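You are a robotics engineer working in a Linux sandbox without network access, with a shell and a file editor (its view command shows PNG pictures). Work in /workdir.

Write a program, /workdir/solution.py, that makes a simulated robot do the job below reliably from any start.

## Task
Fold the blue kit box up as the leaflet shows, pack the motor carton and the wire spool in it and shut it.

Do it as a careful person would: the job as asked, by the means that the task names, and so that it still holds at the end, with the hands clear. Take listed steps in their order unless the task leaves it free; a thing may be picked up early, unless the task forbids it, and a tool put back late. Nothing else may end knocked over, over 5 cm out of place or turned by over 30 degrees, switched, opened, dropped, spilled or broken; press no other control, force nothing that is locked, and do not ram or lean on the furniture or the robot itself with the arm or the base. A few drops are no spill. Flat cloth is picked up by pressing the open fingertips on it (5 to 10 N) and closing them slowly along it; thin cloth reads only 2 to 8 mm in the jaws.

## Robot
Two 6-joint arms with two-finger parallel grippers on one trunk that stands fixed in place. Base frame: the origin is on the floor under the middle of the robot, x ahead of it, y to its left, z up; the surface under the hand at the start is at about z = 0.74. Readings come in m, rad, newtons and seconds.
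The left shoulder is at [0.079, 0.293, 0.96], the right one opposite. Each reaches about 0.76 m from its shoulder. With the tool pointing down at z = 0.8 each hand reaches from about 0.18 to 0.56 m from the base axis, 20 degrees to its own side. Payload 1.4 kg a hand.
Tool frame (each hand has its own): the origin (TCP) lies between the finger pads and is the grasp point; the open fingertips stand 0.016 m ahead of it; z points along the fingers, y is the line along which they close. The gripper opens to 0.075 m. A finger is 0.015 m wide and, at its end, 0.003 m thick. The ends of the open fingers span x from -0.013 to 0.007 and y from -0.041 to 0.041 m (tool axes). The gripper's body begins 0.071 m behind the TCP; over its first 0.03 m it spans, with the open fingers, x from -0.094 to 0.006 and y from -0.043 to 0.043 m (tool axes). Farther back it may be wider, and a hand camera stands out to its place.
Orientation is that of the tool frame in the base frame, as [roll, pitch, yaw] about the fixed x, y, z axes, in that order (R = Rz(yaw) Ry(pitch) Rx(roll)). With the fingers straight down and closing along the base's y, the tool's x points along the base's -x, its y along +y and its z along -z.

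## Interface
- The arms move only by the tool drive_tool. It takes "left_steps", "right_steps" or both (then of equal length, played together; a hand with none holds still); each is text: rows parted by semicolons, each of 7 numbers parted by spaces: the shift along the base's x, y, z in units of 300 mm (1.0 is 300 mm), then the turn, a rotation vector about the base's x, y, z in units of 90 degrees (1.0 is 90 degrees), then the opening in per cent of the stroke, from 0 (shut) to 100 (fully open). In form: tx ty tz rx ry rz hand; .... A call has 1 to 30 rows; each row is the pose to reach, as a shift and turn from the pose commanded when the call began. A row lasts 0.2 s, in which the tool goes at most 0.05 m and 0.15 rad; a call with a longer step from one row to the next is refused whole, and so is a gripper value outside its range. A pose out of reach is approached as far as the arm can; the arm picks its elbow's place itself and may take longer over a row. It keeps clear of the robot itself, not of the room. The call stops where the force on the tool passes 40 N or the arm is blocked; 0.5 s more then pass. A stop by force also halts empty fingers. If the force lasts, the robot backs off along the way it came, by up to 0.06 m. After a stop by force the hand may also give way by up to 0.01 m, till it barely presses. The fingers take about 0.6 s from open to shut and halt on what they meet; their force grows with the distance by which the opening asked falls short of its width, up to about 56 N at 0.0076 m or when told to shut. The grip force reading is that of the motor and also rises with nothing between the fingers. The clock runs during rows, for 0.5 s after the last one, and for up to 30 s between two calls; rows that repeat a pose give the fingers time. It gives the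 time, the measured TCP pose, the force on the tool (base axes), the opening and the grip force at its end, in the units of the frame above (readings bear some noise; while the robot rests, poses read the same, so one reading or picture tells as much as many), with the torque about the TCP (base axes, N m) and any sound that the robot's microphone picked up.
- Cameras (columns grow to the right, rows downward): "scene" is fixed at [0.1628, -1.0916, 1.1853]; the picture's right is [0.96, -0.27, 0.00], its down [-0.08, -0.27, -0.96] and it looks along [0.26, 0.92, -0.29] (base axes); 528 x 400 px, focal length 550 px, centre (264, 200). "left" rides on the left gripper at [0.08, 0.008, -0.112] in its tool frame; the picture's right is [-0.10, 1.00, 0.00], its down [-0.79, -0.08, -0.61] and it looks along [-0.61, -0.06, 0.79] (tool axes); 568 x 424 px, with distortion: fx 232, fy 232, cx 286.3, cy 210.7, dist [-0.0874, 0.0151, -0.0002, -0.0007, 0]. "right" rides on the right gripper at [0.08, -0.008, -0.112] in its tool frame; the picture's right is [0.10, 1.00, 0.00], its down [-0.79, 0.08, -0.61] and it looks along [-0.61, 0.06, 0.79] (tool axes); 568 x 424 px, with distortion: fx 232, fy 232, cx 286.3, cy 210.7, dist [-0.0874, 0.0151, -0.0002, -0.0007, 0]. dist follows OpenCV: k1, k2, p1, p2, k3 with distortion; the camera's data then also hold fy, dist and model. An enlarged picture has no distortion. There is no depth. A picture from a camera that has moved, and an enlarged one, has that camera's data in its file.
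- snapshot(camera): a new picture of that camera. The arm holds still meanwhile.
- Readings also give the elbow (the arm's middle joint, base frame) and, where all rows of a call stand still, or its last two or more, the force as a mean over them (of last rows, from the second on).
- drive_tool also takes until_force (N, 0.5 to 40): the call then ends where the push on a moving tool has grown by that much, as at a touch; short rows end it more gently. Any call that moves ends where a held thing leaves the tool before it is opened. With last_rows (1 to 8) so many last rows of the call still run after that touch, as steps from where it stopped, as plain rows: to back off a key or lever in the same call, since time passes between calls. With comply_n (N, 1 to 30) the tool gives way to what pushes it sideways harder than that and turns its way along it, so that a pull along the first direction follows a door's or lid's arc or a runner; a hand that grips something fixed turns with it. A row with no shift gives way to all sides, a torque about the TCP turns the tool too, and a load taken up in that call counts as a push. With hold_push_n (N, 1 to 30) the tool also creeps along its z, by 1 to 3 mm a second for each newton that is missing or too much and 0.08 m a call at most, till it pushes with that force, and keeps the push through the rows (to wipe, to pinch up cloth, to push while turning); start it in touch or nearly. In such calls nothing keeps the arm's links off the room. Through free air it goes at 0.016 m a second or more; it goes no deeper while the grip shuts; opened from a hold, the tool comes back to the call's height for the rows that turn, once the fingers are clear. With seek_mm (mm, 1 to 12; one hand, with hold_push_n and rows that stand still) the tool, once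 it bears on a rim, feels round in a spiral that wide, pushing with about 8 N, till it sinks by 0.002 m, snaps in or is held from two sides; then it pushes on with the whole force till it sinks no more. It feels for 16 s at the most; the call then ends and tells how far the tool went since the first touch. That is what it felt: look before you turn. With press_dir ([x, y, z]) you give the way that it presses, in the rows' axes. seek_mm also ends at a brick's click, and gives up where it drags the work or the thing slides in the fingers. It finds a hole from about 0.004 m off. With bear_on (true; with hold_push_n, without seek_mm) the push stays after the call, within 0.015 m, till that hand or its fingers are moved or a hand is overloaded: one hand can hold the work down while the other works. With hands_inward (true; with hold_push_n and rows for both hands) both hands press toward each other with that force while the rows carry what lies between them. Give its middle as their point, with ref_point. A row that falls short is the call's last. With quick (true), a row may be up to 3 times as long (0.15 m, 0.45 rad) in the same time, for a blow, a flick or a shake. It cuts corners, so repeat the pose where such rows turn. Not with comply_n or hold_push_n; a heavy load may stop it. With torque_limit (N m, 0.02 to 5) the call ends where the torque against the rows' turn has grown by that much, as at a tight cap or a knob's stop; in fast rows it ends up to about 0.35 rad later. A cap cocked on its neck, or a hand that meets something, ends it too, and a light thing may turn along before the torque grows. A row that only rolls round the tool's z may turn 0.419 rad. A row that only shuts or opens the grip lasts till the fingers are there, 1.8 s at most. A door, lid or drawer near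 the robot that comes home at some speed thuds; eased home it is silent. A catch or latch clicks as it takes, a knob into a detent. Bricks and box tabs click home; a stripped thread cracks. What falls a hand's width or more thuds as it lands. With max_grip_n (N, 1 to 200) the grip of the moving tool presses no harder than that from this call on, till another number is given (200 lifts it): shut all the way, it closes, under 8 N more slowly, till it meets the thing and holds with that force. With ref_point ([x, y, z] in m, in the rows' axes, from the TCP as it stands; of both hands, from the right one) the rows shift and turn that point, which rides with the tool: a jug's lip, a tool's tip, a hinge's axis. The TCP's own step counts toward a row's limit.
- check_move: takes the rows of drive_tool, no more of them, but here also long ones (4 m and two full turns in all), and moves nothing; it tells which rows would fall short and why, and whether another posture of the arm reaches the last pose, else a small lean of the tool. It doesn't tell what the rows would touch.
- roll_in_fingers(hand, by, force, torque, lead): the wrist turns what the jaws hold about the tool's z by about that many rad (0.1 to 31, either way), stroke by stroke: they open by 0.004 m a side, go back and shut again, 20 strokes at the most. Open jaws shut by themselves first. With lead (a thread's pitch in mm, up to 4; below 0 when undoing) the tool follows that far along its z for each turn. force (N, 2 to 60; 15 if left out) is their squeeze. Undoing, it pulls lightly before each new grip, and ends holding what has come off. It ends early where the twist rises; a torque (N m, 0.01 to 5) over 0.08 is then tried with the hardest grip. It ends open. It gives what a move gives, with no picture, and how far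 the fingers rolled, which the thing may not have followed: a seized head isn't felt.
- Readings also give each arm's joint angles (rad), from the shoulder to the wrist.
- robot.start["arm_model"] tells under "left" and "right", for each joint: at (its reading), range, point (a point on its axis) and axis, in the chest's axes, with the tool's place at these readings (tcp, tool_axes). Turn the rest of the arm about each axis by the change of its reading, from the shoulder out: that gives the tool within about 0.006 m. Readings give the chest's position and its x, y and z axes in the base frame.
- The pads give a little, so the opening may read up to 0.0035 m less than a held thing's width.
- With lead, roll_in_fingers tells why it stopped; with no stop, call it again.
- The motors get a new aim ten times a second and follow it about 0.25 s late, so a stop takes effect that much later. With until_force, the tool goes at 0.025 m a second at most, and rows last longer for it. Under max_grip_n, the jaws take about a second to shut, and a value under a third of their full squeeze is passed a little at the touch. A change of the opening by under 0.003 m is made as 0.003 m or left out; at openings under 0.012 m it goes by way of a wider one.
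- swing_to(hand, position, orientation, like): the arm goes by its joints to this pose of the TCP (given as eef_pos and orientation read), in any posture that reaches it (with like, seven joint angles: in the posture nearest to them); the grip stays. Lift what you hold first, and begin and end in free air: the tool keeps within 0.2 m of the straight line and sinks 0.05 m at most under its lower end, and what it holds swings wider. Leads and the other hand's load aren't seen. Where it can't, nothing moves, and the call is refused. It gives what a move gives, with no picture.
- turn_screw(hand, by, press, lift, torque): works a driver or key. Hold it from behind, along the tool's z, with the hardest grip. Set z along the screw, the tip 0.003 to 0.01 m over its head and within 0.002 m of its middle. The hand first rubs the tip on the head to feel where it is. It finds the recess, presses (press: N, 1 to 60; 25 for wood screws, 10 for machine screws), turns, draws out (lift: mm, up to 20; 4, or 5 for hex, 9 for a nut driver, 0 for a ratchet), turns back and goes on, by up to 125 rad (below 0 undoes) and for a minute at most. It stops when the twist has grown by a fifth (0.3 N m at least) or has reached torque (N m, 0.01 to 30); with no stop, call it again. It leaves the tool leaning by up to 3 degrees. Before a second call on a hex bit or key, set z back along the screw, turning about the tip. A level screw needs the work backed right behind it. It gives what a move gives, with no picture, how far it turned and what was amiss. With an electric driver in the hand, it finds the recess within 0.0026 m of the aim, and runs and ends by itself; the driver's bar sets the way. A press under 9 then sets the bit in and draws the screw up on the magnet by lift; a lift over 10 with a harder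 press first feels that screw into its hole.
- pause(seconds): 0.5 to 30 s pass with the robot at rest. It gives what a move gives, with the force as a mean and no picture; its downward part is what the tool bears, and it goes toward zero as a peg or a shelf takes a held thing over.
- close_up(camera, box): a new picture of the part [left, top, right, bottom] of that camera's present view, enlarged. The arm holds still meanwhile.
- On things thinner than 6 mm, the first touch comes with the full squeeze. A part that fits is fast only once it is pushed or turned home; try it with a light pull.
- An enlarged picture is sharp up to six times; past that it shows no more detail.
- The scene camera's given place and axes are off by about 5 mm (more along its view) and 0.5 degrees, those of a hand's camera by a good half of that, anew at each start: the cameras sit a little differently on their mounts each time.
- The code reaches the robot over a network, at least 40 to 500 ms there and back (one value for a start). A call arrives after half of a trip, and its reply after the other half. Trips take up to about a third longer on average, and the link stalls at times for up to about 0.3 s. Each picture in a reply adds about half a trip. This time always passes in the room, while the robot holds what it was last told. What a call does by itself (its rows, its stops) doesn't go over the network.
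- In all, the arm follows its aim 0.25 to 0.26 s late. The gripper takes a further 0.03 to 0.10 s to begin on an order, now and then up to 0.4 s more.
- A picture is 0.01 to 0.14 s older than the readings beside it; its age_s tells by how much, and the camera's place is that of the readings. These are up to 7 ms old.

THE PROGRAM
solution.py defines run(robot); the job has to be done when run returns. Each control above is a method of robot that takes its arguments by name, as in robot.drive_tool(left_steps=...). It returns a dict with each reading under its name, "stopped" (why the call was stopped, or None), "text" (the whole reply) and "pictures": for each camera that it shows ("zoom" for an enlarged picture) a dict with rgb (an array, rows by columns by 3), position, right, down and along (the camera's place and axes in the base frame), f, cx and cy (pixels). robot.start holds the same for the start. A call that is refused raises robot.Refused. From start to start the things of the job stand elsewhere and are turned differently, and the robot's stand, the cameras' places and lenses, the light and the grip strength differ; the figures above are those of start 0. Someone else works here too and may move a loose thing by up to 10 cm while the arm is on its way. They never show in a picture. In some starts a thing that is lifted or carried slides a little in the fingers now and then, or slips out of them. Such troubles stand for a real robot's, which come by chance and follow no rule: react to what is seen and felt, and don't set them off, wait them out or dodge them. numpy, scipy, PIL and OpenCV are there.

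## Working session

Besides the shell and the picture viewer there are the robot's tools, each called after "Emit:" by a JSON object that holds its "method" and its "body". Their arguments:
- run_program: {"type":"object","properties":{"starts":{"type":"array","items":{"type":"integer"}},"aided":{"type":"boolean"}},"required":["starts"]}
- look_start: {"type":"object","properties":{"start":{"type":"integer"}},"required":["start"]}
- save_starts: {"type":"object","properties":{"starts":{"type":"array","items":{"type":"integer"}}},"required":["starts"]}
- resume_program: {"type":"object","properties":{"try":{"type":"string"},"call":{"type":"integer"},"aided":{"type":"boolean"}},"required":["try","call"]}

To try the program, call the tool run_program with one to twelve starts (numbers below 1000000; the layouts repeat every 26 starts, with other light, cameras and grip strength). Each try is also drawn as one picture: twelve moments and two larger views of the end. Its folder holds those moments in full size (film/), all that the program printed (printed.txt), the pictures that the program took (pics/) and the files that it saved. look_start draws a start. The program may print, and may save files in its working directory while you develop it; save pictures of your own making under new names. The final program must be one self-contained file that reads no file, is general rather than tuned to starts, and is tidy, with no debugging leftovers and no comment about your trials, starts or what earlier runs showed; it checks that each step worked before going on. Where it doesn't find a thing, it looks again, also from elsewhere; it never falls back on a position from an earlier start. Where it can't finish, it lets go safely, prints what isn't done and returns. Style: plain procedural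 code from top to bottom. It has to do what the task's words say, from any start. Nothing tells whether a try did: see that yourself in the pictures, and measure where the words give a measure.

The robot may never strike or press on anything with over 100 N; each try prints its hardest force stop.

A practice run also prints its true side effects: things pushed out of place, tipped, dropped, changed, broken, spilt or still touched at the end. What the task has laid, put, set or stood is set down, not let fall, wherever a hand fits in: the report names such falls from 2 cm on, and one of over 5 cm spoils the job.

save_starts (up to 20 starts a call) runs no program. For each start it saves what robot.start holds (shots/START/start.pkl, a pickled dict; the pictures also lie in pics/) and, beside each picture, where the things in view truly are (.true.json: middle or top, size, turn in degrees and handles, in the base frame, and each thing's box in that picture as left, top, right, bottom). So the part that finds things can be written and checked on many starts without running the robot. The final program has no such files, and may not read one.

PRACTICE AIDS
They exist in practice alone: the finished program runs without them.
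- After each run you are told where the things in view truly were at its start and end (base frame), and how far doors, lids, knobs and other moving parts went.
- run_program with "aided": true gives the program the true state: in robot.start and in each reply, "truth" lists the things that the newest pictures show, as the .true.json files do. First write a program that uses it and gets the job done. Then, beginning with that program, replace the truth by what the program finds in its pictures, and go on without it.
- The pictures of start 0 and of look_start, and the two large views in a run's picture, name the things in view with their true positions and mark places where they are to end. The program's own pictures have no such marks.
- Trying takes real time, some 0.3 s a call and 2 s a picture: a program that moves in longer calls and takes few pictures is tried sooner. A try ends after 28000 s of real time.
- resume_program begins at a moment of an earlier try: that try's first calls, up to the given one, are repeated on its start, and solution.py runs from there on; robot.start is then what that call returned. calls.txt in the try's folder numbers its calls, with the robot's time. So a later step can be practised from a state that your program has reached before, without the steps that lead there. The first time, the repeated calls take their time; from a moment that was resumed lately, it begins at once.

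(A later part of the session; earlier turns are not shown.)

```bash
cd /workdir; cat dev/lib1.py
```

```text
def grav_tau(pts,axs,R):
    com=[(pts[1]+pts[2])/2,(pts[2]+pts[3])/2,pts[4],pts[5]+R[:,2]*0.04]; m=[1.2,1.0,0.6,0.7]; first=[1,2,3,5]
    return np.array([sum(axs[j]@np.cross(c-pts[j],[0,0,-9.8*mm]) for c,mm,f in zip(com,m,first) if f>=j) for j in range(1,5)])
def true_fk(A,x,q):
    p,R,pts,axs=A.fk(q,True); dq=x[:6].copy(); dq[1:5]+=x[18:22]*grav_tau(pts,axs,R)
    p,R=A.fk(q+dq); E=expm(x[15:18])
    return E@(p-A.pt[0])+A.pt[0]+x[12:15],E@R
def mk(dq,cam,base,g): return np.r_[np.radians(dq),np.array(cam[:3])/1e3,np.radians(cam[3:]),np.array(base[:3])/1e3,np.radians(base[3:]),np.array(g)/1e3]
CAL14={'left':mk([0.31,-0.14,0.16,-1.77,1.36,-0.28],[-2.4,-0.6,-1.4,-0.28,-0.16,0.01],[-6.8,-1.2,0.1,-0.18,-0.71,-0.18],[1.3,-0.4,5.6,20.8]),
 'right':mk([0.06,-0.22,0.5,0.83,-0.64,2.64],[-1.3,1.9,4.6,0.36,0.08,0.01],[7.8,-1.1,0.3,-0.07,-0.59,-0.18],[1,0.8,6.1,11.9])}
SHORT={'left side':'sideL','right side':'sideR','left front ear':'fearL','right front ear':'fearR','left back ear':'bearL','right back ear':'bearR','front wall':'front','wall top':'top','inner wall':'inner','back wall':'back','lid flap':'flap','lid':'lid','left lid wing':'wingL','right lid wing':'wingR'}
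TIP=np.array([0,0,0.016])
def frame(z,x):
    z=np.array(z,float); z/=np.linalg.norm(z); x=np.array(x,float); x=x-z*(x@z); x/=np.linalg.norm(x); return np.c_[x,np.cross(z,x),z]
class C(B):
    def __init__(s,robot,cal):
        super().__init__(robot); s.cal=cal; s.A={h:Arm(robot.start,h) for h in cal}; s.out=open('log.txt','w'); s.T={}
        s.upd(robot.start); s.setbox()
    def upd(s,r):
        for t in r.get('truth',[]): s.T[t['name']]=t
    def setbox(s):
        t=s.T['blue kit box']; s.c=np.array(t['centre'][:2]+[0.74]); s.Rb=rz(t['yaw']+90)
    def q(s,h): return np.array(s.last[h+'_joint angles'])[JI]
    def tocmd(s,h,pb,Rb):
        """pb: tip in box mm, Rb: tool axes in box frame"""
        R=s.Rb@Rb; p=s.c+s.Rb@np.array(pb)/1e3-R@TIP; A=s.A[h]; pc,Rc=p,R; q=None
        for i in range(4):
            q,e=A.ik(pc,Rc,q); pt,Rt=true_fk(A,s.cal[h],q); p0,R0=A.fk(q); pc=p0+p-pt; Rc=R@Rt.T@R0
        if e>1e-3 or np.min(np.minimum(q-A.rng[:,0],A.rng[:,1]-q))<0.03: s.say('REACH',h,pb,round(e,3),q.round(2))
        return pc,Rc
    def tip(s,h):
        A=s.A[h]; q=s.q(h); pt,Rt=true_fk(A,s.cal[h],q); p0,R0=A.fk(q); p,R=s.pose(h)
        pt=pt+p-p0; Rt=Rt@R0.T@R
        return s.Rb.T@(pt+Rt@TIP-s.c)*1e3, s.Rb.T@Rt
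    def mv(s,left=None,right=None,tag='',**kw):
        W={h:[(*s.tocmd(h,p,R),g) for p,R,g in w] for h,w in (('left',left),('right',right)) if w}
        r=s.go(**W,**kw); s.upd(r)
        for h,w in (('left',left),('right',right)):
            if w:
                p,R=s.tip(h); s.say(tag,'STOP' if r['stopped'] else '',h[0],'cmd %.0f %.0f %.0f'%tuple(w[-1][0]),'is %.1f %.1f %.1f'%tuple(p),'F %.0f %.0f %.0f'%tuple(s.Rb.T@r[h+'_force']),'g%.0f'%(r[h+'_finger_gap']*1e3),s.state(),[l for l in r['text'].split('\n') if 'sound' in l or 'click' in l or 'short' in l] or '')
        return r
    def state(s):
        t=s.T['blue kit box']; d=s.Rb.T@(np.array(t['centre'])-s.c)*1e3
        return 'box(%.0f,%.0f,y%.0f,t%.0f) '%(*d[:2],t['yaw']+90,t['tilt'])+' '.join('%s=%.0f'%(SHORT.get(k[13:],k[13:]),t['now']) for k,t in s.T.items() if abs(t.get('now',0))>0.6)
    def say(s,*a): print(*a,file=s.out,flush=True)
    def see(s,pb=(0,0,20),size=0.35):
        r=s.zoom_at(s.c+s.Rb@np.array(pb)/1e3,size); s.upd(r)
    def snap(s,cam):
        r=s.r.snapshot(camera=cam); s.upd(r); return r
def side_pose(s,theta,gamma=0,u=0,r=14,dn=0,dz=0):
    """tip pose for pinching side s (1 left) at absolute angle theta; base tilted by gamma about the far crease"""
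    g=np.radians(gamma); t=np.radians(theta)
    c=np.array([u,-s*86.5+s*173*np.cos(g),1.5+173*np.sin(g)+dz]); e=np.array([0,s*np.cos(t),np.sin(t)]); n=np.array([0,-s*np.sin(t),np.cos(t)])
    return c+r*e+dn*n, frame(-e,[-1,0,0])
def resume(robot):
    st=pickle.load(open('/workdir/shots/14/start.pkl','rb'))
    for k in st:
        if k not in robot.start: robot.start[k]=st[k]
    robot.start['pictures']=st['pictures']
    robot.start['truth']=robot.snapshot(camera='scene')['truth']
    b=C(robot,CAL14)
    for h in b.cmd:
        if b.cmd[h][2]<20: b.cmd[h][2]=0
        b.cmd[h][2]=min(100,b.cmd[h][2])
    return b
HN={1:'left',-1:'right'}
def look(b,tag='',pb=(0,0,30),size=0.4): b.see(pb,size); b.say('==>',tag,b.last['time'],b.state())
def lean(s,t,f=0):
    """tool of the hand on side s, pointing inward by t degrees and forward by f"""
    return rx(-s*t)@ry(-f)@DOWN
def hold(b,s,u,v,t=17,f=6,d=33):
    R=lean(s,t,f); h=HN[s]
    b.mv(**{h:[([u,v,75],R,0),([u,v,12],R,0)]}); b.mv(**{h:[([u,v,-d],R,0)]},step=0.012)
def unhold(b,s,park=True):
    h=HN[s]; p,R=b.tip(h)
    b.mv(**{h:[([p[0],p[1],15],R,0),([p[0],p[1],85],R,0)]+([([0,s*200,110],lean(s,15),0)] if park else [])})
def finger(s,u,v,z,t,g=100):
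    """outer fingertip of hand s at (u,v,z)"""
    R=lean(s,t); return (np.array([u,v,z])-s*R[:,1]*(g*0.375+(1.2 if g else 0)),R,g)
Z=np.array([0,0,1.]); U=np.array([1.,0,0]); V=np.array([0,1.,0])
def rad(a): return np.radians(a)
def wait(b,sec,h='right'):
    b.go(**{h:[(None,None,None)]},hold=int(sec/0.2)); b.upd(b.last)
def servo(b,paths,off=None,gain=0.9,cap=45,axes=(1,1,1),extra=0,tol=2.5,**kw):
    """paths: {hand:[wp,...]}; every waypoint is one call, errors are fed back"""
    off=off or {h:np.zeros(3) for h in paths}; n=len(next(iter(paths.values())))
    for i in list(range(n))+[n-1]*extra:
        b.mv(**{h:[(np.array(w[i][0])+off[h],w[i][1],w[i][2])] for h,w in paths.items()},**kw); worst=0
        for h,w in paths.items():
            e=(np.array(w[i][0])-b.tip(h)[0])*axes; worst=max(worst,np.linalg.norm(e)); off[h]=off[h]+gain*e
            off[h]*=min(1,cap/(np.linalg.norm(off[h])+1e-9))
        if i==n-1 and worst<tol: break
    return off
def pinch(c,d,th,r=14,phi=25,fwd=U,dn=0,gap=0):
    t=rad(th); e=d*np.cos(t)+Z*np.sin(t); n=-d*np.sin(t)+Z*np.cos(t)
    return (np.array(c)+r*e+dn*n, frame(-e*np.cos(rad(phi))+fwd*np.sin(rad(phi)),-fwd), gap/0.75)
def drag(b,goal,yaw):
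    b.snap('scene'); b.setbox()
    RL,RR=lean(1,8,8),lean(-1,8,8)
    pl,pr=np.array([-20,108,0.]),np.array([-20,-108,0.])
    b.mv(left=[(pl+60*Z,RL,0),(pl+12*Z,RL,0)],right=[(pr+60*Z,RR,0),(pr+12*Z,RR,0)])
    b.mv(left=[(pl-4*Z,RL,0)],right=[(pr-4*Z,RR,0)],step=0.008)
    d=b.Rb.T@(np.r_[goal,0.74]-b.c)*1e3; a=yaw-np.degrees(np.arctan2(b.Rb[1,0],b.Rb[0,0]))
    ts=np.linspace(0,1,4)[1:]
    servo(b,dict(left=[(rz(a*t)@pl+d*t-4*Z,RL,0) for t in ts],right=[(rz(a*t)@pr+d*t-4*Z,RR,0) for t in ts]),axes=(1,1,0),extra=3,cap=30,tol=4,gain=0.7,step=0.01)
    b.mv(left=[(rz(a)@pl+d-2*Z,RL,0),(rz(a)@pl+d+60*Z,RL,0)],right=[(rz(a)@pr+d-2*Z,RR,0),(rz(a)@pr+d+60*Z,RR,0)])
    look(b,'dragged want %s %s'%(d,yaw)); b.setbox()
def lever(b):
    hold(b,1,-10,112,t=24,d=26)
    pre=20
    def M(*a,**k): b.mv(right=[finger(-1,*a,10)],**k)
    M(-20,-155,40); M(-20,-145,-6,step=0.008); M(-20,-130+pre,-4,step=0.004)
    ws=[finger(-1,-20,86.5-216.5*np.cos(a)+pre*np.cos(a/2),4+216.5*np.sin(a)-pre*np.sin(a/2),10) for a in np.radians([10,21,33,42])]
    b.mv(right=ws+ws[-1:]*5+ws[::-1][1:]+[finger(-1,-20,-150,45,10)],step=0.145,quick=True)
    look(b,'lever')
def scoop(b,h,c,d,L,fwd=U,phi=20,G=45,r=14):
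    """slide the lower finger under a panel of length L and pinch it at 32 deg"""
    def low(r,z): 
        p,R,g=pinch(c,d,32,0,phi,fwd,dn=G/2+1.2,gap=G); return (p+d*r+Z*(z-c[2]),R,g)
    b.mv(**{h:[low(L+35,60),low(L+22,20)]}); b.mv(**{h:[low(L+16,0)]},step=0.01); b.mv(**{h:[low(L+16,6)]})
    servo(b,{h:[low(r+2,5.5)]},axes=(1,1,0),extra=2,cap=20,tol=3,step=0.006)
    b.mv(**{h:[pinch(c,d,32,r,phi,fwd,dn=g/2,gap=g) for g in (34,22,10,0)]},hold=3)
def turn(b,h,c,d,a0,a1,fwd=U,phi=25,r=14,dz=-2,hold=0):
    n=int(abs(a1-a0)/7.5)+1
    b.mv(**{h:[pinch(np.array(c)+dz*Z,d,a,r,phi,fwd) for a in np.linspace(a0,a1,n+1)[1:]]},astep=0.135,hold=hold)
def release(b,h,c,d,a,fwd=U,phi=25,r=14,G=24):
    b.mv(**{h:[pinch(c,d,a,r,phi,fwd,gap=G)]},hold=2); b.mv(**{h:[pinch(c,d,a,r+65,phi,fwd,gap=G)]})
def park(b,s): b.mv(**{HN[s]:[([0,s*200,130],lean(s,15),0)]})
def wedge(hd,tilt=0,tdir=0):
    """tool down, wedge heading hd, leaning tilt deg toward heading tdir"""
    return rz(tdir)@ry(-tilt)@rz(-tdir)@rz(hd)@DOWN
def ear(b,s,e,amax=152,side=78):
    h=HN[s]; z=16; c=np.array([e*73.5,s*(86.5+26/np.tan(rad(side))),z])
    R=wedge(-s*125) if e<0 else wedge(0,10,0)
    def P(a,r=32,n=6): return (c+r*np.array([e*np.cos(rad(a)),-s*np.sin(rad(a)),0])+n*np.array([e*np.sin(rad(a)),s*np.cos(rad(a)),0]),R,0)
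    p0=P(0,22,40)[0] if e<0 else P(0,22,18)[0]
    b.mv(**{h:[(p0+70*Z,R,0),(p0,R,0)]})
    b.mv(**{h:[P(a,r) for a,r in ((30,24),(55,26),(75,30),(95,32),(115,32),(135,32))]},step=0.012); look(b,'ear 135')
    off=servo(b,{h:[P(amax)]},extra=3,cap=20,tol=1.5); wait(b,2,h); look(b,'ear over')
    b.mv(**{h:[P(a) for a in (130,105,80)]+[(P(80)[0]+70*Z,R,0)]}); look(b,'ear')
def earpose(s,e,a,side=80,r=20,z=14,gap=0,dn=0,phi=0):
    t=rad(side); up=np.array([0,s*np.cos(t),np.sin(t)]); inn=np.array([0,-s*np.sin(t),np.cos(t)])
    d=e*U*np.cos(rad(a))+inn*np.sin(rad(a)); n=-e*U*np.sin(rad(a))+inn*np.cos(rad(a))
    return (np.array([e*73.5,s*86.5,1.5])+up*z+d*r+n*dn,frame(-up*np.cos(rad(phi))+d*np.sin(rad(phi)),-d),gap/0.75)
def ear(b,s,e,side=80):
    h=HN[s]; a0,amax,phi=(24,150,-8) if e<0 else (0,143,0)
    P=lambda a,**k: earpose(s,e,a,side,phi=phi,r=18,**k)
    p,R,g=P(a0,gap=44,dn=-12 if e<0 else 0)
    pre=[(p+80*Z,wedge(s*90),g)] if e<0 else []
    pre=[(p+80*Z,wedge(-s*80),g)] if e<0 else []
    b.mv(**{h:pre+[(p+60*Z,R,g),(p,R,g)]},astep=0.135)
    b.mv(**{h:[P(a0,gap=0)]},hold=3); look(b,'ear pinched')
    b.mv(**{h:[P(a) for a in np.linspace(a0,amax,17)[1:]]},astep=0.135,hold=18); look(b,'ear over')
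    b.mv(**{h:[P(a) for a in np.linspace(amax,88,9)[1:]]},astep=0.135)
    b.mv(**{h:[P(88,gap=24)]},hold=2); b.mv(**{h:[P(88,gap=24,z=80)]}); look(b,'ear')
def carry(w,pivot,Rot_,shift=(0,0,0)):
    return (np.array(pivot)+Rot_@(w[0]-np.array(pivot))+np.array(shift),Rot_@w[1],w[2])
def shift_to(b,goal,yaw):
    return b.Rb.T@(np.r_[goal,0.74]-b.c)*1e3, yaw-np.degrees(np.arctan2(b.Rb[1,0],b.Rb[0,0]))
def front_up(b,goal=(0.42,-0.04),yaw=45):
    c=np.array([0,-86.5,1.5]); phi=-14
    G=lambda r=14,gap=0: pinch(c,-V,78,r,phi,gap=gap)
    b.mv(right=[G(80,40),G(12,40)]); b.mv(right=[G()],hold=3)
    d,a=shift_to(b,goal,yaw)
    def Pn(p,t): 
        w=carry(G(),[-76.5,0,0],ry(-p),(np.interp(p,[30,80],[0,70]),0,-np.interp(p,[0,30,80],[0,4,12])))
        return carry(w,[0,0,0],rz(a*t),d*t)
    b.mv(right=[Pn(p,t) for p,t in ((10,0),(20,0),(28,0.2),(32,0.5),(36,0.75),(45,1),(55,1),(65,1),(73,1),(80,1))],hold=15); look(b,'pitch',(50,0,100),0.6)
    b.mv(right=[Pn(p,1) for p in (70,60,50,40,30,20,10,0)])
    b.mv(right=[carry(G(14,24),[0,0,0],rz(a),d)],hold=2); b.mv(right=[carry(G(110,24),[0,0,0],rz(a),d)]); look(b,'front'); b.setbox()
def press(b,h,u,v,R,d=30):
    b.mv(**{h:[([u,v,90],R,0),([u,v,12],R,0)]}); b.mv(**{h:[([u,v,-d],R,0)]},step=0.012)
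def lead(u,z,t,g,v=-15):
    R=ry(-t)@wedge(90); a=np.array([np.cos(rad(t)),0,np.sin(rad(t))])
    return (np.array([u,v,z])-a*g/2,R,g/0.75)
def roll_over(b):
    b.mv(right=[lead(-175,120,35,40),lead(-170,48,35,40)])
    b.mv(right=[lead(u,z,35,40) for u,z in ((-145,47),(-128,63),(-102,74),(-72,74))],step=0.012); look(b,'curl',(-60,0,30),0.25)
    off=None
    for u,z,t,g in ((-55,64,35,40),(-46,52,33,40),(-43,44,28,40),(-46,32,12,33),(-55,22,2,23),(-62,19,0,15)):
        off=servo(b,{'right':[lead(u,z,t,g)]},off,extra=1,cap=45,step=0.012); look(b,'curl',(-60,0,30),0.25)
    w=lead(-68.7,18,0,9.3)
    r=b.mv(right=[(w[0]+off['right'],w[1],0)],hold=4); look(b,'crimp',(-60,0,30),0.25); b.say(r['text'])
    b.mv(right=[(w[0],w[1],0)]); b.mv(right=[(w[0],w[1],40)],hold=2); b.mv(right=[(w[0]+90*Z,w[1],40)]); look(b,'free')
def world(b): b.c=np.array([0,0,0.74]); b.Rb=np.eye(3)
def item_pose(b,name,s):
    t=b.T[name]; hd=t['yaw'] if name=='motor carton' else 0
    return np.array(t['centre'][:2])*1e3,(hd+90+s*10)%180-90-s*10
def shift_item(b,name,s,to,hd2=0,z2=0):
    b.snap('scene'); world(b); h=HN[s]; p,hd=item_pose(b,name,s); R=wedge(hd,8,0); R2=wedge(hd2,8,0)
    b.mv(**{h:[([*p,90],R,100),([*p,5],R,100)]}); b.mv(**{h:[([*p,5],R,0)]},hold=4,max_grip_n=20)
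    b.mv(**{h:[([*p,100],R,0),([*to,100],R2,0),([*to,4+z2],R2,0)]}); b.mv(**{h:[([*to,4+z2],R2,85)]},hold=2,max_grip_n=200); b.mv(**{h:[([*to,100],R2,85)]})
def sides(b):
    lever(b); b.setbox()
    cR=np.array([-20,-86.5,1.5]); cL=np.array([-20,86.5,1.5])
    scoop(b,'right',cR,-V,43)
    def up(g): return np.array([-20,86.5-173*np.cos(rad(g)),1.5+173*np.sin(rad(g))])
    b.mv(right=[pinch(up(g),-V,a) for g,a in ((10,40),(20,50),(30,60),(36,70))],hold=10)
    unhold(b,1)
    b.mv(right=[pinch(up(g),-V,a) for g,a in ((24,70),(12,75),(0,80))])
    turn(b,'right',cR,-V,80,139,dz=-7,hold=20); turn(b,'right',cR,-V,139,80); look(b,'back'); b.setbox()
    scoop(b,'left',cL,V,43)
    release(b,'right',cR,-V,80); park(b,-1)
    turn(b,'left',cL,V,32,139,dz=-7,hold=20); turn(b,'left',cL,V,139,80)
    release(b,'left',cL,V,80); park(b,1); look(b,'sides'); b.setbox()
def ears(b,e):
    hold(b,-1,-30*e,-45,d=18); ear(b,1,e); park(b,1); unhold(b,-1); b.setbox()
    hold(b,1,-30*e,45,d=18); ear(b,-1,e); park(b,-1); unhold(b,1); look(b,'ears'); b.setbox()
def quarter(b,goal=(0.375,-0.03),yaw=90):
    c=np.array([-10,-86.5,1.5])
    G=lambda th,r=14,gap=0: pinch(c,-V,th,r,12,gap=gap)
    b.mv(right=[G(80,80,40),G(80,12,40)]); b.mv(right=[G(80)],hold=3)
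    d,a=shift_to(b,goal,yaw)
    def Pn(p,t,th,r=14,gap=0): 
        w=carry(G(th,r,gap),[-76.5,0,0],ry(-p),(0,0,-p/6))
        return carry(w,[0,0,0],rz(a*t),d*t)
    b.mv(right=[Pn(*k) for k in ((10,0,80),(20,0.1,85),(22,0.3,90),(22,0.5,92),(22,0.7,94),(22,0.85,95),(26,1,95))],hold=8); look(b,'pitch',(50,0,100),0.6)
    b.mv(right=[Pn(p,1,95) for p in (15,7,0)])
    b.mv(right=[Pn(0,1,95,14,40)],hold=2); b.mv(right=[Pn(0,1,95,90,40)]); look(b,'quarter'); b.setbox()
def inner_pose(al,be,r=14,phi=25,gap=0,dz=0,v=10,du=0):
    c=np.array([-76.5,v,1.5])+43.5*np.array([-np.cos(rad(al)),0,np.sin(rad(al))])+6.3*np.array([-np.cos(rad(al+be/2)),0,np.sin(rad(al+be/2))])
    return pinch(c+dz*Z+du*U,-U,al+be,r,phi,-V,gap=gap)
def precrease(b):
    scoop(b,'right',np.array([-126.3,10,1.5]),-U,44.5,fwd=-V); look(b,'pinched',(-100,0,20),0.25)
    b.mv(right=[inner_pose(0,be,dz=-be/8) for be in np.linspace(32,138,15)[1:]],astep=0.135,hold=18); look(b,'over',(-100,0,20),0.25)
    b.mv(right=[inner_pose(al,138-al,dz=-17*max(0,1-al/30),du=al/8) for al in np.linspace(0,60,7)[1:]],hold=10); look(b,'raised',(-100,0,20),0.25)
    b.mv(right=[inner_pose(al,80) for al in (50,42,35)])
    b.mv(right=[inner_pose(35,80,gap=24)],hold=2); b.mv(right=[inner_pose(35,80,r=80,gap=24)]); look(b,'released',(-100,0,20),0.25)
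def park(b,s,y=280):
    b.mv(**{HN[s]:[(b.Rb.T@(np.array([0.33,s*y/1e3,0.89])-b.c)*1e3,b.Rb.T@wedge(0),0)]})
def unhold(b,s,prk=True):
    h=HN[s]; p,R=b.tip(h)
    b.mv(**{h:[([p[0],p[1],15],R,0),([p[0],p[1],85],R,0)]})
    if prk: park(b,s)
def lead(u,z,t,g,v=10):
    R=ry(-t)@wedge(-90); a=np.array([np.cos(rad(t)),0,np.sin(rad(t))])
    return (np.array([u,v,z])-a*g/2,R,g/0.75)
def press(b,h,u,v,R,d=30):
    b.mv(**{h:[([u,v,90],R,0),([u,v,12],R,0)]}); off=np.zeros(3)
    for z in (-d/4,-d*0.6,-d):
        b.mv(**{h:[(np.array([u,v,z])+off,R,0)]},step=0.012); off+=(np.array([u,v,0])-b.tip(h)[0])*[1,1,0]*1.3

def resume(robot,run=None):
    st=pickle.load(open('/workdir/shots/14/start.pkl','rb')); t=robot.start['time']
    for k in st:
        if k not in robot.start: robot.start[k]=st[k]
    robot.start['pictures']=st['pictures']
    robot.start['truth']=robot.snapshot(camera='scene')['truth']
    b=C(robot,CAL14)
    for h in b.cmd:
        if b.cmd[h][2]<20: b.cmd[h][2]=0
        b.cmd[h][2]=min(100,b.cmd[h][2])
    if run:
        H=pickle.load(open('/workdir/runs/%03d_start14/cmds.pkl'%run,'rb')); b.cmd=H[max(k for k in H if k<=t+0.05)]
    return b
def said(r): return [l for l in r['text'].split('\n') if ': [' not in l and not l.startswith(('time','left_','right_','truth','stops'))]
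def angs(b):
    return {SHORT[k[13:]]:t['now'] for k,t in b.T.items() if 'now' in t and k[13:] in SHORT}
def ppose(ang,k,along,r,up,phi=90,gap=0,dn=0,rev=False,a=None):
    """tip on panel k, r mm from its hinge, 'along' mm on the hinge axis; the tool comes from the hinge's end 'up' (phi=90) or from the free edge (phi=0)"""
    ang=dict(ang)
    if a is not None: ang[k]=a
    R,t=fold(ang)[k]; p=PANELS[k]; d=np.cross(Z,p['axis']); up=np.array(up,float)
    q=p['pt']*1e3+d*r+up*along+Z*dn
    z=-d*np.cos(rad(phi))-up*np.sin(rad(phi)); x=-d*np.sin(rad(phi))+up*np.cos(rad(phi))
    return (R@q+t*1e3+1.5*Z,R@frame(z,-x if rev else x),gap/0.75)
def back_ear(b,s):
    k='bearL' if s>0 else 'bearR'; A=angs(b); rev=s<0; a0=0 if rev else 18
    P=lambda a,along=(22 if rev else 16),**kw: ppose(A,k,86.5+along,36 if rev else 18,s*V,rev=rev,a=a,**kw)
    b.mv(left=[P(a0,90,gap=40,dn=-a0/3),P(a0,gap=40,dn=-a0/3)]); b.mv(left=[P(a0)],hold=3)
    b.mv(left=[P(a) for a in np.linspace(a0,150,18)[1:]],astep=0.135,hold=18); look(b,'ear over')
    b.mv(left=[P(a) for a in np.linspace(150,88,9)[1:]],astep=0.135)
    b.mv(left=[P(88,gap=24)],hold=2); b.mv(left=[P(88,90,gap=24)]); look(b,'ear')
def wpose(b,p,R,g=0): return (b.Rb.T@(np.array(p)-b.c)*1e3,b.Rb.T@R,g)
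def grab_front(b,v=10):
    R=wedge(-90); b.mv(right=[([-73.4,v,100],R,40),([-73.4,v,15],R,40)]); b.mv(right=[([-73.4,v,15],R,0)],hold=3,max_grip_n=200)
def move_box(b,goal,yaw,v=10):
    d,a=shift_to(b,goal,yaw); w=([-73.4,v,15],wedge(-90),0)
    b.mv(right=[carry(w,[0,0,0],np.eye(3),6*Z),carry(w,[0,0,0],rz(a),d+6*Z),carry(w,[0,0,0],rz(a),d-15*Z)]); b.snap('scene'); b.setbox()
def hold_top(b,v=10,d=28):
    R=ry(-50)@wedge(-90); p=np.array([-62,v,44.])
    b.mv(right=[(p+70*Z,R,0),(p+12*Z,R,0)]); off=np.zeros(3)
    for z in (d/4,d*0.6,d):
        b.mv(right=[(p-z*Z+off,R,0)],step=0.012); off+=(p-b.tip('right')[0])*[1,1,0]*1.3
    b.setbox()
def flap_pose(back,lid,flap,r=14,gap=0,v=10,phi=20,dz=0,du=0):
    p,R,g=ppose(dict(back=back,lid=lid,flap=flap),'flap',v,r,V,phi=phi,gap=gap); return (p+dz*Z+du*U,R,g)
def back_wall(b):
    scoop(b,'left',np.array([263,10,1.5]),U,34.5,fwd=-V)
    for k in ((15,0,15),(35,0,5),(55,0,0),(75,0,0),(92,5,0)): b.mv(left=[flap_pose(*k)],astep=0.13)
    wait(b,3,'left'); look(b,'back up',(100,0,80),0.5)
    b.mv(left=[flap_pose(k,0,5) for k in (75,55)]); b.mv(left=[flap_pose(55,0,5,gap=24)],hold=2); b.mv(left=[flap_pose(55,0,5,r=70,gap=24)]); look(b,'back',(100,0,80),0.5)
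def wing(b,s):
    k='wingL' if s>0 else 'wingR'; A=angs(b); a0=12 if s>0 else 0
    P=lambda a,along=226,**kw: ppose(A,k,along,22,U,a=a,**kw)
    b.mv(left=[P(a0,320,gap=40),P(a0,gap=40)]); b.mv(left=[P(a0)],hold=3)
    b.mv(left=[P(a) for a in np.linspace(a0,150,18)[1:]],astep=0.135,hold=18); look(b,'wing over',(150,0,100),0.35)
    b.mv(left=[P(a) for a in np.linspace(150,85,9)[1:]],astep=0.135)
    b.mv(left=[P(85,gap=24)],hold=2); b.mv(left=[P(85,320,gap=24)]); look(b,'wing',(150,0,100),0.35)
FW=([-73.4,10,15],wedge(-90),0)
def arc(a,r=200,lead=20,v=10,tmax=92):
    t=min(a+lead,tmax); p=np.array([76.5+r*np.cos(rad(a)),v,1.5+r*np.sin(rad(a))])+7*np.array([np.sin(rad(a)),0,-np.cos(rad(a))])
    return (p,ry(90-t)@wedge(-90),0)
def back_wall(b):
    b.mv(right=[carry(FW,[-78,0,0],ry(-16),-3*Z)]); look(b,'pitched',(120,0,60),0.5)
    p,R,g=arc(18); b.mv(left=[(p+[60,0,40],R,0),(p+[45,0,0],R,0),(p,R,0)])
    b.mv(right=[carry(FW,[-78,0,0],np.eye(3),-14*Z)])
    b.mv(left=[arc(a) for a in (25,35,45,55,65,75,85,94)],hold=15); look(b,'back up',(100,0,80),0.5)
    b.mv(left=[arc(a) for a in (85,75,65,55,45)]+[arc(45,260)]); look(b,'back',(100,0,80),0.5)
def back_ear(b,s,a0=None,amax=162):
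    k='bearL' if s>0 else 'bearR'; A=angs(b); rev=s<0; a0=a0 or (0 if rev else 18)
    P=lambda a,along=20,**kw: ppose(A,k,86.5+along,41 if rev else 36,s*V,rev=rev,a=a,**kw)
    b.mv(left=[P(a0,90,gap=40),P(a0,gap=40)]); b.mv(left=[P(a0)],hold=3)
    b.mv(left=[P(a) for a in np.linspace(a0,amax,18)[1:]],astep=0.135,hold=18); look(b,'ear over')
    b.mv(left=[P(a) for a in np.linspace(amax,92,9)[1:]],astep=0.135)
    b.mv(left=[P(92,gap=24)],hold=2); b.mv(left=[P(92,90,gap=24)]); look(b,'ear')
def arc(a,r=200,lead=20,v=10,tmax=60):
    t=min(a+lead,tmax); p=np.array([76.5+r*np.cos(rad(a)),v,1.5+r*np.sin(rad(a))])+7*np.array([np.sin(rad(a)),0,-np.cos(rad(a))])
    return (p,ry(90-t)@wedge(-90),0)
def wing(b,s,amax=150,r=24):
    k='wingL' if s>0 else 'wingR'; A=angs(b); a0=15 if s>0 else 0
    P=lambda a,along=228,**kw: ppose(A,k,along,r,U,a=a,**kw)
    b.mv(left=[P(a0,320,gap=40),P(a0,gap=40)]); b.mv(left=[P(a0)],hold=3)
    b.mv(left=[P(a) for a in np.linspace(a0,amax,18)[1:]],astep=0.135,hold=18); look(b,'wing over',(150,0,100),0.35)
    b.mv(left=[P(a) for a in np.linspace(amax,85,9)[1:]],astep=0.135)
    b.mv(left=[P(85,gap=24)],hold=2); b.mv(left=[P(85,320,gap=24)]); look(b,'wing',(150,0,100),0.35)
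def flap_pose(back,lid,flap,r=16,gap=0,v=25,phi=0,dz=0,du=0):
    p,R,g=ppose(dict(back=back,lid=lid,flap=flap),'flap',v,r,V,phi=phi,gap=gap); return (p+dz*Z+du*U,R,g)
def straddle(back,lid,flap,r=26,extra=0,v=25):
    R,t=fold(dict(back=back,lid=lid))['lid']; c=R@np.array([263,v,0])+t*1e3+1.5*Z; h=rad(180-flap)/2; a=rad(back+lid)+np.pi-h
    z=np.array([np.cos(a),0,np.sin(a)])
    return (c+z*r*np.cos(h),frame(z,V),(2*r*np.sin(h)+4+extra)/0.75)
def flap(b):
    A=angs(b); k,l=A['back'],A['lid']
    b.mv(left=[flap_pose(k,l,0,r=90,gap=40),flap_pose(k,l,0,gap=40)]); b.mv(left=[flap_pose(k,l,0)],hold=3)
    for kk,f in ((k-8,40),(20,90),(18,130)): b.mv(left=[flap_pose(kk,0,f)],astep=0.13)
    wait(b,3,'left'); look(b,'flap over',(150,0,100),0.4)
    b.mv(left=[flap_pose(30,0,100),flap_pose(k-5,0,75)]); b.mv(left=[flap_pose(k-5,0,75,gap=24)],hold=2); b.mv(left=[flap_pose(k-5,0,75,gap=24,r=80)]); look(b,'flap',(150,0,100),0.4)
    A=angs(b); k,l,f=A['back'],A['lid'],A['flap']
    p,R,g=straddle(k,l,f,extra=20); b.mv(left=[(p-60*R[:,2],R,g),(p,R,g)])
    for a in (90,120,150,178): b.mv(left=[straddle(k,l,a)])
    p,R,g=straddle(k,l,178); b.mv(left=[(p,R,0)],hold=18,max_grip_n=15); look(b,'squeezed',(150,0,100),0.4)
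    b.mv(left=[straddle(k,l,a,extra=10) for a in (150,120,95)],max_grip_n=200); p,R,g=straddle(k,l,95,extra=10); b.mv(left=[(p-60*R[:,2],R,g)]); look(b,'flap',(150,0,100),0.4)
def pack(b,name,s,u,v,hd):
    b.snap('scene'); b.setbox(); to=(b.c+b.Rb@[u/1e3,v/1e3,0])[:2]*1e3; hd=hd+np.degrees(np.arctan2(b.Rb[1,0],b.Rb[0,0]))
    shift_item(b,name,s,to,hd,3); b.setbox(); park(b,s)
def onlid(a,r=80,t=None,v=10,n=6,du=0,dz=0):
    """fingertip on the outside of the lid, back wall upright, lid turned by a"""
    p=np.array([76.5-r*np.sin(rad(a))+n*np.cos(rad(a))+du,v,45+r*np.cos(rad(a))+n*np.sin(rad(a))+dz])
    return (p,ry(90-(t or min(50+a*0.6,75)))@wedge(-90),0)
def onflap(l,f,r=20,n=4,v=10,t=45):
    R,tt=fold(dict(back=90,lid=l,flap=f))['flap']; p=R@np.array([263+r,v,-n])+tt*1e3+1.5*Z
    return (p,ry(-t)@wedge(-90),0)
```

```bash
cd /workdir; cat dev/mk.sh dev/lg.sh; for e in e24 e28 e35 e36 e38 e41 e42 e45 e46 e47 e48; do echo "#### $e"; cat dev/$e.py; done
```

```text
cd /workdir; cat dev/lib0.py dev/kin.py dev/vis.py dev/lib1.py dev/$1.py > solution.py
cd /workdir; d=$(ls -d runs/* | tail -1); sed -E "s/(fear.|side.|front|top|inner)=(7[6-9]|[89][0-9]|10[0-5]) ?//g" $d/log.txt | sed -E 's/ (bear.|wing.|fear.|back|lid|flap|top|inner)=-?[01]\b//g' | grep -v -e _eef_ -e _orient -e 'joint' -e elbow -e chest | cut -c1-190; tail -1 $d/calls.txt
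#### e24
def run(robot):
    b=C(robot,CAL14)
    shift_item(b,'motor carton',1,(490,380)); shift_item(b,'wire spool',-1,(490,-360))
    drag(b,(0.38,0.0),0); sides(b); ears(b,-1); quarter(b)
#### e28
def run(robot):
    b=resume(robot)
    park(b,-1)
    press(b,'left',55,0,rz(-90)@lean(1,25,6))
    scoop(b,'right',np.array([-126.3,10,1.5]),-U,44.5,fwd=-V)
    for al in (30,50,70,90,100):
        b.mv(right=[inner_pose(al,10,du=al/8)],astep=0.13)
    wait(b,3); look(b,'raised',(-100,0,20),0.25)
    b.mv(right=[inner_pose(al,10) for al in (80,58)]); unhold(b,1); b.setbox()
    for al,be in ((40,45),(20,85),(5,120),(0,148)):
        b.mv(right=[inner_pose(al,be,dz=-be/12)],astep=0.13)
    wait(b,3); look(b,'over',(-100,0,20),0.25)
    b.mv(right=[inner_pose(al,be,dz=-4) for al,be in ((20,110),(35,85),(45,80))])
    b.mv(right=[inner_pose(45,80,gap=24)],hold=2); b.mv(right=[inner_pose(45,80,r=80,gap=24)]); look(b,'released',(-100,0,20),0.25)
#### e35
def run(robot):
    b=resume(robot); v=-35
    b.mv(right=[lead(-130,120,46,54,v),lead(-112,72,46,54,v)])
    RH=rz(-90)@lean(1,25,6); press(b,'left',55,0,RH); b.setbox(); H=b.cmd['left'][:]
    off=np.zeros(3)
    for u,z,t,g in ((-88,68,46,54),(-60,62,46,54),(-41,52,46,54),(-41,46,42,50),(-42.5,40.5,37,45),(-44,35,32,40),(-47.5,29.5,27,35),(-51,25,22,30),(-55,21,17,25),(-61.5,16,7,17),(-67,14,0,11)):
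        w=lead(u,z,t,g,v)
        for k in range(3):
            r=b.mv(right=[(w[0]+off,w[1],w[2])],step=0.02); e=w[0]-b.tip('right')[0]
            if r['stopped']: b.go(left=[H]); continue
            off=np.clip(off+0.9*e,-45,45)
            if abs(e[2])<3: break
    P=lambda z,g,t=0: (np.array([-73.4,v,z]),ry(-t)@w[1],g)
    b.mv(right=[(w[0]+off,w[1],0)],hold=5,tag='grip'); b.setbox(); z=b.tip('right')[0][2]; b.mv(right=[P(z-8,0)],hold=4,max_grip_n=12); unhold(b,1,False); b.setbox()
    R=rx(-30)@wedge(180)
    b.mv(left=[([0,65,90],R,0),([-73,65,70],R,0)]); b.setbox(); off=servo(b,{'left':[([-73,65,58],R,0)]},extra=2,tol=1,cap=10)['left']
    for z in (45,35,25,15,5,-10,-25):
        b.setbox(); r=b.mv(left=[(np.array([-73,65,z])+off,R,0)],step=0.008); b.say(said(r)); off+=np.clip((np.array([-73,65,z])-b.tip('left')[0])*[1,1,0],-5,5)
        if r['stopped']: break
    b.see((-60,0,30),0.25)
    r=b.mv(right=[P(15,30)],hold=4,tag='open'); b.say(said(r))
    r=b.mv(left=[([-73,70,90],R,0)]); b.see((-60,0,30),0.25)
#### e36
def run(robot):
    b=resume(robot,45)
    for g in (6,3,1):
        b.go(right=[(None,None,0)],hold=12,max_grip_n=g); b.upd(b.last); b.say(g,b.last['right_finger_gap'],b.last['right_grasp_force'],b.state(),said(b.last))
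    b.see((-60,0,30),0.15)
    r=b.snap('left'); r=b.snap('right')
    for g in (12,15):
        b.go(right=[(None,None,g/0.75)],hold=12,max_grip_n=200); b.upd(b.last); b.say(g,b.last['right_finger_gap'],b.last['right_grasp_force'],b.state(),said(b.last))
    b.go(right=[(None,None,0)],hold=12,max_grip_n=10); b.upd(b.last); b.say(g,b.last['right_finger_gap'],b.last['right_grasp_force'],b.state(),said(b.last))
#### e38
def run(robot):
    b=resume(robot,47)
    p,R=b.tip('right'); b.mv(right=[(p,R,0)]); b.mv(right=[(p,R,40)],hold=2); b.mv(right=[(p+90*Z,R,40)]); b.setbox()
    hold_top(b)
    back_ear(b,1); back_ear(b,-1)
#### e41
def run(robot):
    b=resume(robot,48)
    back_ear(b,-1,84); back_ear(b,1,82); park(b,1)
    p,R=b.tip('right'); b.mv(right=[(p+60*Z,R,0)]); b.setbox()
    grab_front(b); move_box(b,(0.43,-0.05),108); back_wall(b); b.setbox()
#### e42
def run(robot):
    b=resume(robot,51)
    p,R,g=arc(20); b.mv(left=[(p+[60,0,120],R,0),(p+[70,0,10],R,0),(p+[45,0,0],R,0),(p,R,0)])
    for a,r in ((45,200),(70,195),(85,170),(92,140),(98,120),(106,110)):
        b.mv(left=[arc(a,r)]); look(b,'',(100,0,80),0.5)
    wait(b,3,'left')
    b.mv(left=[arc(a,r) for a,r in ((90,150),(70,200),(60,260))]); look(b,'back',(100,0,80),0.5)
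    b.setbox(); wing(b,1); b.setbox(); wing(b,-1)
#### e45
def run(robot):
    b=resume(robot,54); b.see((150,0,30),0.5); b.setbox()
    F=lambda k,f,**kw: flap_pose(k,0,f,phi=15,**kw)
    b.mv(left=[F(5,75,r=80,gap=40),F(5,75,gap=40)]); b.mv(left=[F(5,75)],hold=3)
    b.mv(left=[F(0,a,dz=-5) for a in range(83,140,8)],astep=0.135,hold=15); look(b,'flap over',(150,0,30),0.4)
    b.mv(left=[F(0,110),F(5,85),F(20,80),F(42,78)],hold=5); b.mv(left=[F(22,80)]); b.mv(left=[F(22,80,gap=24)],hold=2); b.mv(left=[F(20,80,gap=24,r=80)]); look(b,'flap',(150,0,30),0.4)
    R=ry(-25)@wedge(-90); b.mv(right=[([-100,10,80],R,0),([-90,10,12],R,0),([-85,10,6],R,0)])
    p,R,g=arc(8,170); b.mv(left=[(p+[90,0,120],R,0)]); p,R,g=arc(9,172,lead=28); b.mv(left=[(p+[70,0,10],R,0),(p+[45,0,0],R,0),(p,R,0)])
    for a,r in ((30,172),(50,172),(70,170),(85,150),(92,130)):
        b.mv(left=[arc(a,r)]); look(b,'',(50,0,80),0.4)
    for a in (10,25,40,55,65):
        b.mv(left=[onlid(a,du=-a/5)]); look(b,'',(0,0,60),0.3)
#### e46
def run(robot):
    b=resume(robot,55); b.see((0,0,60),0.3); b.setbox()
    w=onflap(70,77,n=12); b.mv(right=[([-105,10,20],ry(-25)@wedge(-90),0),([-115,10,70],w[1],0)])
    off=servo(b,dict(left=[onlid(70,du=-3)]),extra=2,cap=25,tol=3); b.see((0,0,60),0.3); b.setbox()
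    off['right']=np.zeros(3)
    for l,f in ((70,75),(70,88),(70,100),(72,103),(76,103),(80,100)):
        off=servo(b,dict(left=[onlid(l,du=-3)],right=[onflap(l,f)]),off,cap=40,gain=0.7); look(b,'',(-30,0,60),0.3)
    b.mv(right=[([-120,10,70],w[1],0)])
    for l in (86,92,100,108):
        p,R,g=onlid(l); r=b.mv(left=[(p+off['left']*[1,1,0],R,g)]); b.say(said(r))
    wait(b,3,'left'); look(b,'pressed',(0,0,30),0.3)
    b.mv(left=[(p+30*Z,R,g),(p+150*Z,R,g)]); look(b,'free',(0,0,30),0.3); robot.pause(seconds=10); look(b,'later',(0,0,30),0.3)
#### e47
def run(robot):
    b=resume(robot,56); b.see((0,0,60),0.3); b.setbox()
    def rel(h,d): p,R,g=b.cmd[h]; return [(p+b.Rb@np.array(d)/1e3,R,g)]
    def go(**k):
        r=b.go(**{h:rel(h,d) for h,d in k.items()},step=0.008); b.upd(r); b.say(k,[b.tip(h)[0].round(0) for h in k],[(b.Rb.T@r[h+'_force']).round(0) for h in k],b.state(),said(r))
    go(left=(-2,0,-10),right=(0,0,6)); look(b,'',(-30,0,40),0.3)
    go(left=(0,0,-10),right=(0,0,4)); look(b,'',(-30,0,40),0.3)
    go(right=(-25,0,15)); go(right=(-30,0,30)); look(b,'',(-30,0,40),0.3)
    for i in range(4): go(left=(0,0,-10))
    wait(b,2,'left'); look(b,'pressed',(0,0,30),0.3)
    go(left=(8,0,55)); go(left=(0,0,60)); look(b,'free',(0,0,30),0.3); b.last=robot.pause(seconds=20); look(b,'later',(0,0,30),0.3)
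#### e48
def run(robot):
    b=C(robot,{h:np.zeros(22) for h in ('left','right')}); rng=np.random.default_rng(int(robot.start['left_eef_pos'][0]*1e4)); D=[]
    c=b.c+b.Rb@[0.03,0,0]; world(b)
    for s in (1,-1):
        park(b,-s,400); h=HN[s]; A=b.A[h]; n=0
        while n<18:
            R=wedge(rng.uniform(-130,130),rng.uniform(0,50),rng.uniform(-180,180)); p=c+[rng.uniform(-.13,.1),rng.uniform(-.14,.14),rng.uniform(0.07,0.16)]
            if p[0]<0.29: continue
            pc=p-R@TIP+R@[0.08,0,-0.112]; al=R@[-0.61,0,0.79]; d=(c-pc)/np.linalg.norm(c-pc)
            if d@al<0.85 or pc[2]<0.86 or (p-R@[0.094,0,0.09])[2]<0.83 or min(pc[0],(p-R[:,2]*0.2)[0])<0.25: continue
            q,e=A.ik(p-R@TIP,R)
            if e>1e-3 or np.min(np.minimum(q-A.rng[:,0],A.rng[:,1]-q))<0.15: continue
            q0=b.q(h); way=[(*A.fk(q0+(q-q0)*t),50) for t in np.linspace(0,1,7)[1:]]
            if min(w[0][2] for w in way)<0.815: continue
            r=b.go(**{h:way},astep=0.135); n+=1; ok='out of reach' not in r['text']
            cmd=[x for x in b.cmd[h]]; r=robot.snapshot(camera=h)
            D.append(dict(h=h,cmd=cmd,ok=ok,q0=q0,pic=r['pictures'][h],read={k:v for k,v in r.items() if k.startswith(h)},small=[]))
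            for k in range(3):
                q0=b.q(h); r=b.go(**{h:[(b.cmd[h][0]+rng.normal(0,0.006,3),None,None)]}); D[-1]['small'].append((q0,list(b.cmd[h]),{k:v for k,v in r.items() if k.startswith(h)}))
        q0=b.q(h); q=A.ik(np.array([0.35,s*0.3,0.9]),DOWN)[0]; b.go(**{h:[(*A.fk(q0+(q-q0)*t),50) for t in np.linspace(0,1,7)[1:]]})
    pickle.dump(dict(start=robot.start,data=D),open('cal.pkl','wb'))
```

```bash
cd /workdir; cat dev/lib0.py dev/kin.py; cat dev/mont.py; ls runs | tail -30; ls runs/058_start14 runs/057_start14; ls shots/0 shots/0/pics
```

```text
import numpy as np, pickle, time
from scipy.spatial.transform import Rotation as Rot
np.set_printoptions(precision=4, suppress=True, linewidth=200)
DOWN = np.diag([-1.0, 1.0, -1.0])
def rz(a): return Rot.from_euler('z', a, degrees=True).as_matrix()
def ry(a): return Rot.from_euler('y', a, degrees=True).as_matrix()
def rx(a): return Rot.from_euler('x', a, degrees=True).as_matrix()
class B:
    def __init__(s, robot):
        s.r = robot; s.last = robot.start; s.log=[]
        s.cmd = {h: [np.array(robot.start[h+'_eef_pos']), Rot.from_euler('xyz', robot.start[h+'_orientation']).as_matrix(), robot.start[h+'_finger_gap']/0.075*100] for h in ('left','right')}
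    def pose(s,h):
        return np.array(s.last[h+'_eef_pos']), Rot.from_euler('xyz', s.last[h+'_orientation']).as_matrix()
    def path(s, h, wps, step=0.03, astep=0.12):
        p,R,g = s.cmd[h]; out=[]
        for w in wps:
            p1 = p if w[0] is None else np.array(w[0],float); R1 = R if w[1] is None else w[1]; g1 = g if w[2] is None else w[2]
            rv = Rot.from_matrix(R1@R.T).as_rotvec()
            n = max(1,int(np.ceil(max(np.linalg.norm(p1-p)/step, np.linalg.norm(rv)/astep))))
            for i in range(1,n+1):
                out.append((p+(p1-p)*i/n, Rot.from_rotvec(rv*i/n).as_matrix()@R, g+(g1-g)*i/n))
            p,R,g=p1,R1,g1
        return out
    def go(s, left=None, right=None, step=0.03, astep=0.12, hold=0, **kw):
        P = {h: s.path(h,w,step,astep) for h,w in (('left',left),('right',right)) if w is not None}
        n = max(len(v) for v in P.values())+hold
        for h in P: P[h] += [P[h][-1]]*(n-len(P[h]))
        for i in range(0,n,30):
            a={}
            for h in P:
                p0,R0,_=s.cmd[h]
                a[h+'_steps']=";".join(" ".join("%.5f"%v for v in list((p-p0)/0.3)+list(Rot.from_matrix(R@R0.T).as_rotvec()/(np.pi/2))+[min(100,max(0,g))]) for p,R,g in P[h][i:i+30])
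            r=s.r.drive_tool(**a,**kw); s.last=r; s.log.append({k:v for k,v in r.items() if k!='pictures'})
            for h in P: s.cmd[h]=list(P[h][min(i+29,n-1)])
            s.keep()
            if r['stopped']:
                print('STOPPED',r['stopped'][:90])
                for h in s.cmd: s.cmd[h][:2]=s.pose(h)
                break
            for h in P:
                if h+' hand out of reach' in r['text'] and np.linalg.norm(s.pose(h)[0]-s.cmd[h][0])>0.008: s.cmd[h][:2]=s.pose(h)
        s.keep()
        return r
    def keep(s):
        s.hist=getattr(s,'hist',{}); s.hist[s.last['time']]={h:list(v) for h,v in s.cmd.items()}; pickle.dump(s.hist,open('cmds.pkl','wb'))
    def show(s,h,tag=''):
        p,R=s.pose(h); pc,Rc,_=s.cmd[h]
        print(tag,h,'t',s.last['time'],'p',p,'err mm',np.round((p-pc)*1e3,1),'deg',np.round(Rot.from_matrix(R@Rc.T).as_rotvec(degrees=True),1),'F',s.last[h+'_force'],'gap',s.last[h+'_finger_gap'],'q',s.last[h+'_joint angles'])
    def zoom_at(s, P, size, cam='scene'):
        c=s.r.start['pictures']['scene'] if not hasattr(s,'sc') else s.sc
        d=np.array(P)-c['position']; z=d@c['along']
        u=c['cx']+c['f']*(d@c['right'])/z; v=c['cy']+c['f']*(d@c['down'])/z; w=c['f']*size/z/2
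        h=w*400/528
        box=[int(max(0,u-w)),int(max(0,v-h)),int(min(528,u+w)),int(min(400,v+h))]
        return s.r.close_up(camera='scene',box=box)
def skew(a): return np.array([[0,-a[2],a[1]],[a[2],0,-a[0]],[-a[1],a[0],0]])
def expm(v):
    t=np.linalg.norm(v)
    if t<1e-12: return np.eye(3)
    K=skew(v/t); return np.eye(3)+np.sin(t)*K+(1-np.cos(t))*K@K
JI=[0,1,3,4,5,6]
class Arm:
    def __init__(s,start,h):
        m=start['arm_model'][h]; c=np.array(start['chest position']); A=np.array(start['chest axes']).T
        s.at=np.array(m['at'])[JI]; s.rng=np.array(m['range'])[JI]
        s.pt=np.array(m['point'])[JI]@A.T+c; s.ax=np.array(m['axis'])[JI]@A.T; s.ax/=np.linalg.norm(s.ax,axis=1)[:,None]
        s.tcp=A@np.array(m['tcp'])+c; s.R=A@Rot.from_matrix(np.array(m['tool_axes']).T).as_matrix()
    def fk(s,q,full=False):
        R=np.eye(3); t=np.zeros(3); pts=[]; axs=[]
        for i in range(6):
            pts.append(R@s.pt[i]+t); axs.append(R@s.ax[i])
            E=expm(s.ax[i]*(q[i]-s.at[i])); t=t+R@(s.pt[i]-E@s.pt[i]); R=R@E
        p=R@s.tcp+t; R=R@s.R
        if full: return p,R,np.array(pts),np.array(axs)
        return p,R
    def jac(s,q):
        p,R,pts,axs=s.fk(q,True)
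        return p,R,np.vstack([np.cross(axs,p-pts).T,axs.T])
    def ik(s,p1,R1,q=None,it=60):
        if q is None:
            a=np.arctan2(*(p1-s.pt[0])[1::-1]); best=None
            for r in (0,1.7,-1.7):
                c=s.ik(p1,R1,[a,0.6,1.5,0.8,1.57,r])
                if best is None or c[1]<best[1]: best=c
                if c[1]<1e-4: break
            return best
        q=np.array(q)
        for k in range(it):
            p,R,J=s.jac(q); e=np.r_[p1-p,0.2*Rot.from_matrix(R1@R.T).as_rotvec()]; J[3:]*=0.2
            if np.linalg.norm(e)<1e-5: break
            d=J.T@np.linalg.solve(J@J.T+1e-5*np.eye(6),e); d*=min(1,0.4/np.abs(d).max())
            q=np.clip(q+d,s.rng[:,0],s.rng[:,1])
        return q,np.linalg.norm(e)
import sys,cv2,numpy as np,glob
# usage: mont.py out cols scale gamma files...
out,cols,sc,gam=sys.argv[1],int(sys.argv[2]),float(sys.argv[3]),float(sys.argv[4])
fs=sys.argv[5:]
ims=[]
for f in fs:
    a=cv2.imread(f); a=(255*(a/255.)**gam).astype(np.uint8)
    a=cv2.resize(a,None,fx=sc,fy=sc,interpolation=cv2.INTER_AREA if sc<1 else cv2.INTER_CUBIC)
    cv2.putText(a,f.split('/')[-1][:-4],(4,14),0,0.5,(0,0,255),1); ims.append(a)
H=max(a.shape[0] for a in ims); W=max(a.shape[1] for a in ims)
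rows=(len(ims)+cols-1)//cols
M=np.zeros((rows*H,cols*W,3),np.uint8)
for i,a in enumerate(ims): M[i//cols*H:i//cols*H+a.shape[0], i%cols*W:i%cols*W+a.shape[1]]=a
cv2.imwrite(out,M)
032_start14
033_start14
034_start14
035_start14
036_start14
037_start14
038_start14
039_start14
040_start14
041_start14
042_start14
043_start14
044_start14
045_start14
046_start14
047_start14
048_start14
049_start14
050_start14
051_start14
052_start14
053_start14
054_start14
055_start14
056_start14
057_start14
058_start14
058_start20
058_start3
058_start7
runs/057_start14:
calls.txt
cmds.pkl
film
film.png
log.txt
pics
printed.txt
solution.py

runs/058_start14:
cal.pkl
calls.txt
cmds.pkl
film
film.png
fit.pkl
log.txt
pics
printed.txt
solution.py
shots/0:
pics
start.pkl

shots/0/pics:
000_left.json
000_left.png
000_left.true.json
000_right.json
000_right.png
000_right.true.json
000_scene.json
000_scene.png
000_scene.true.json
```

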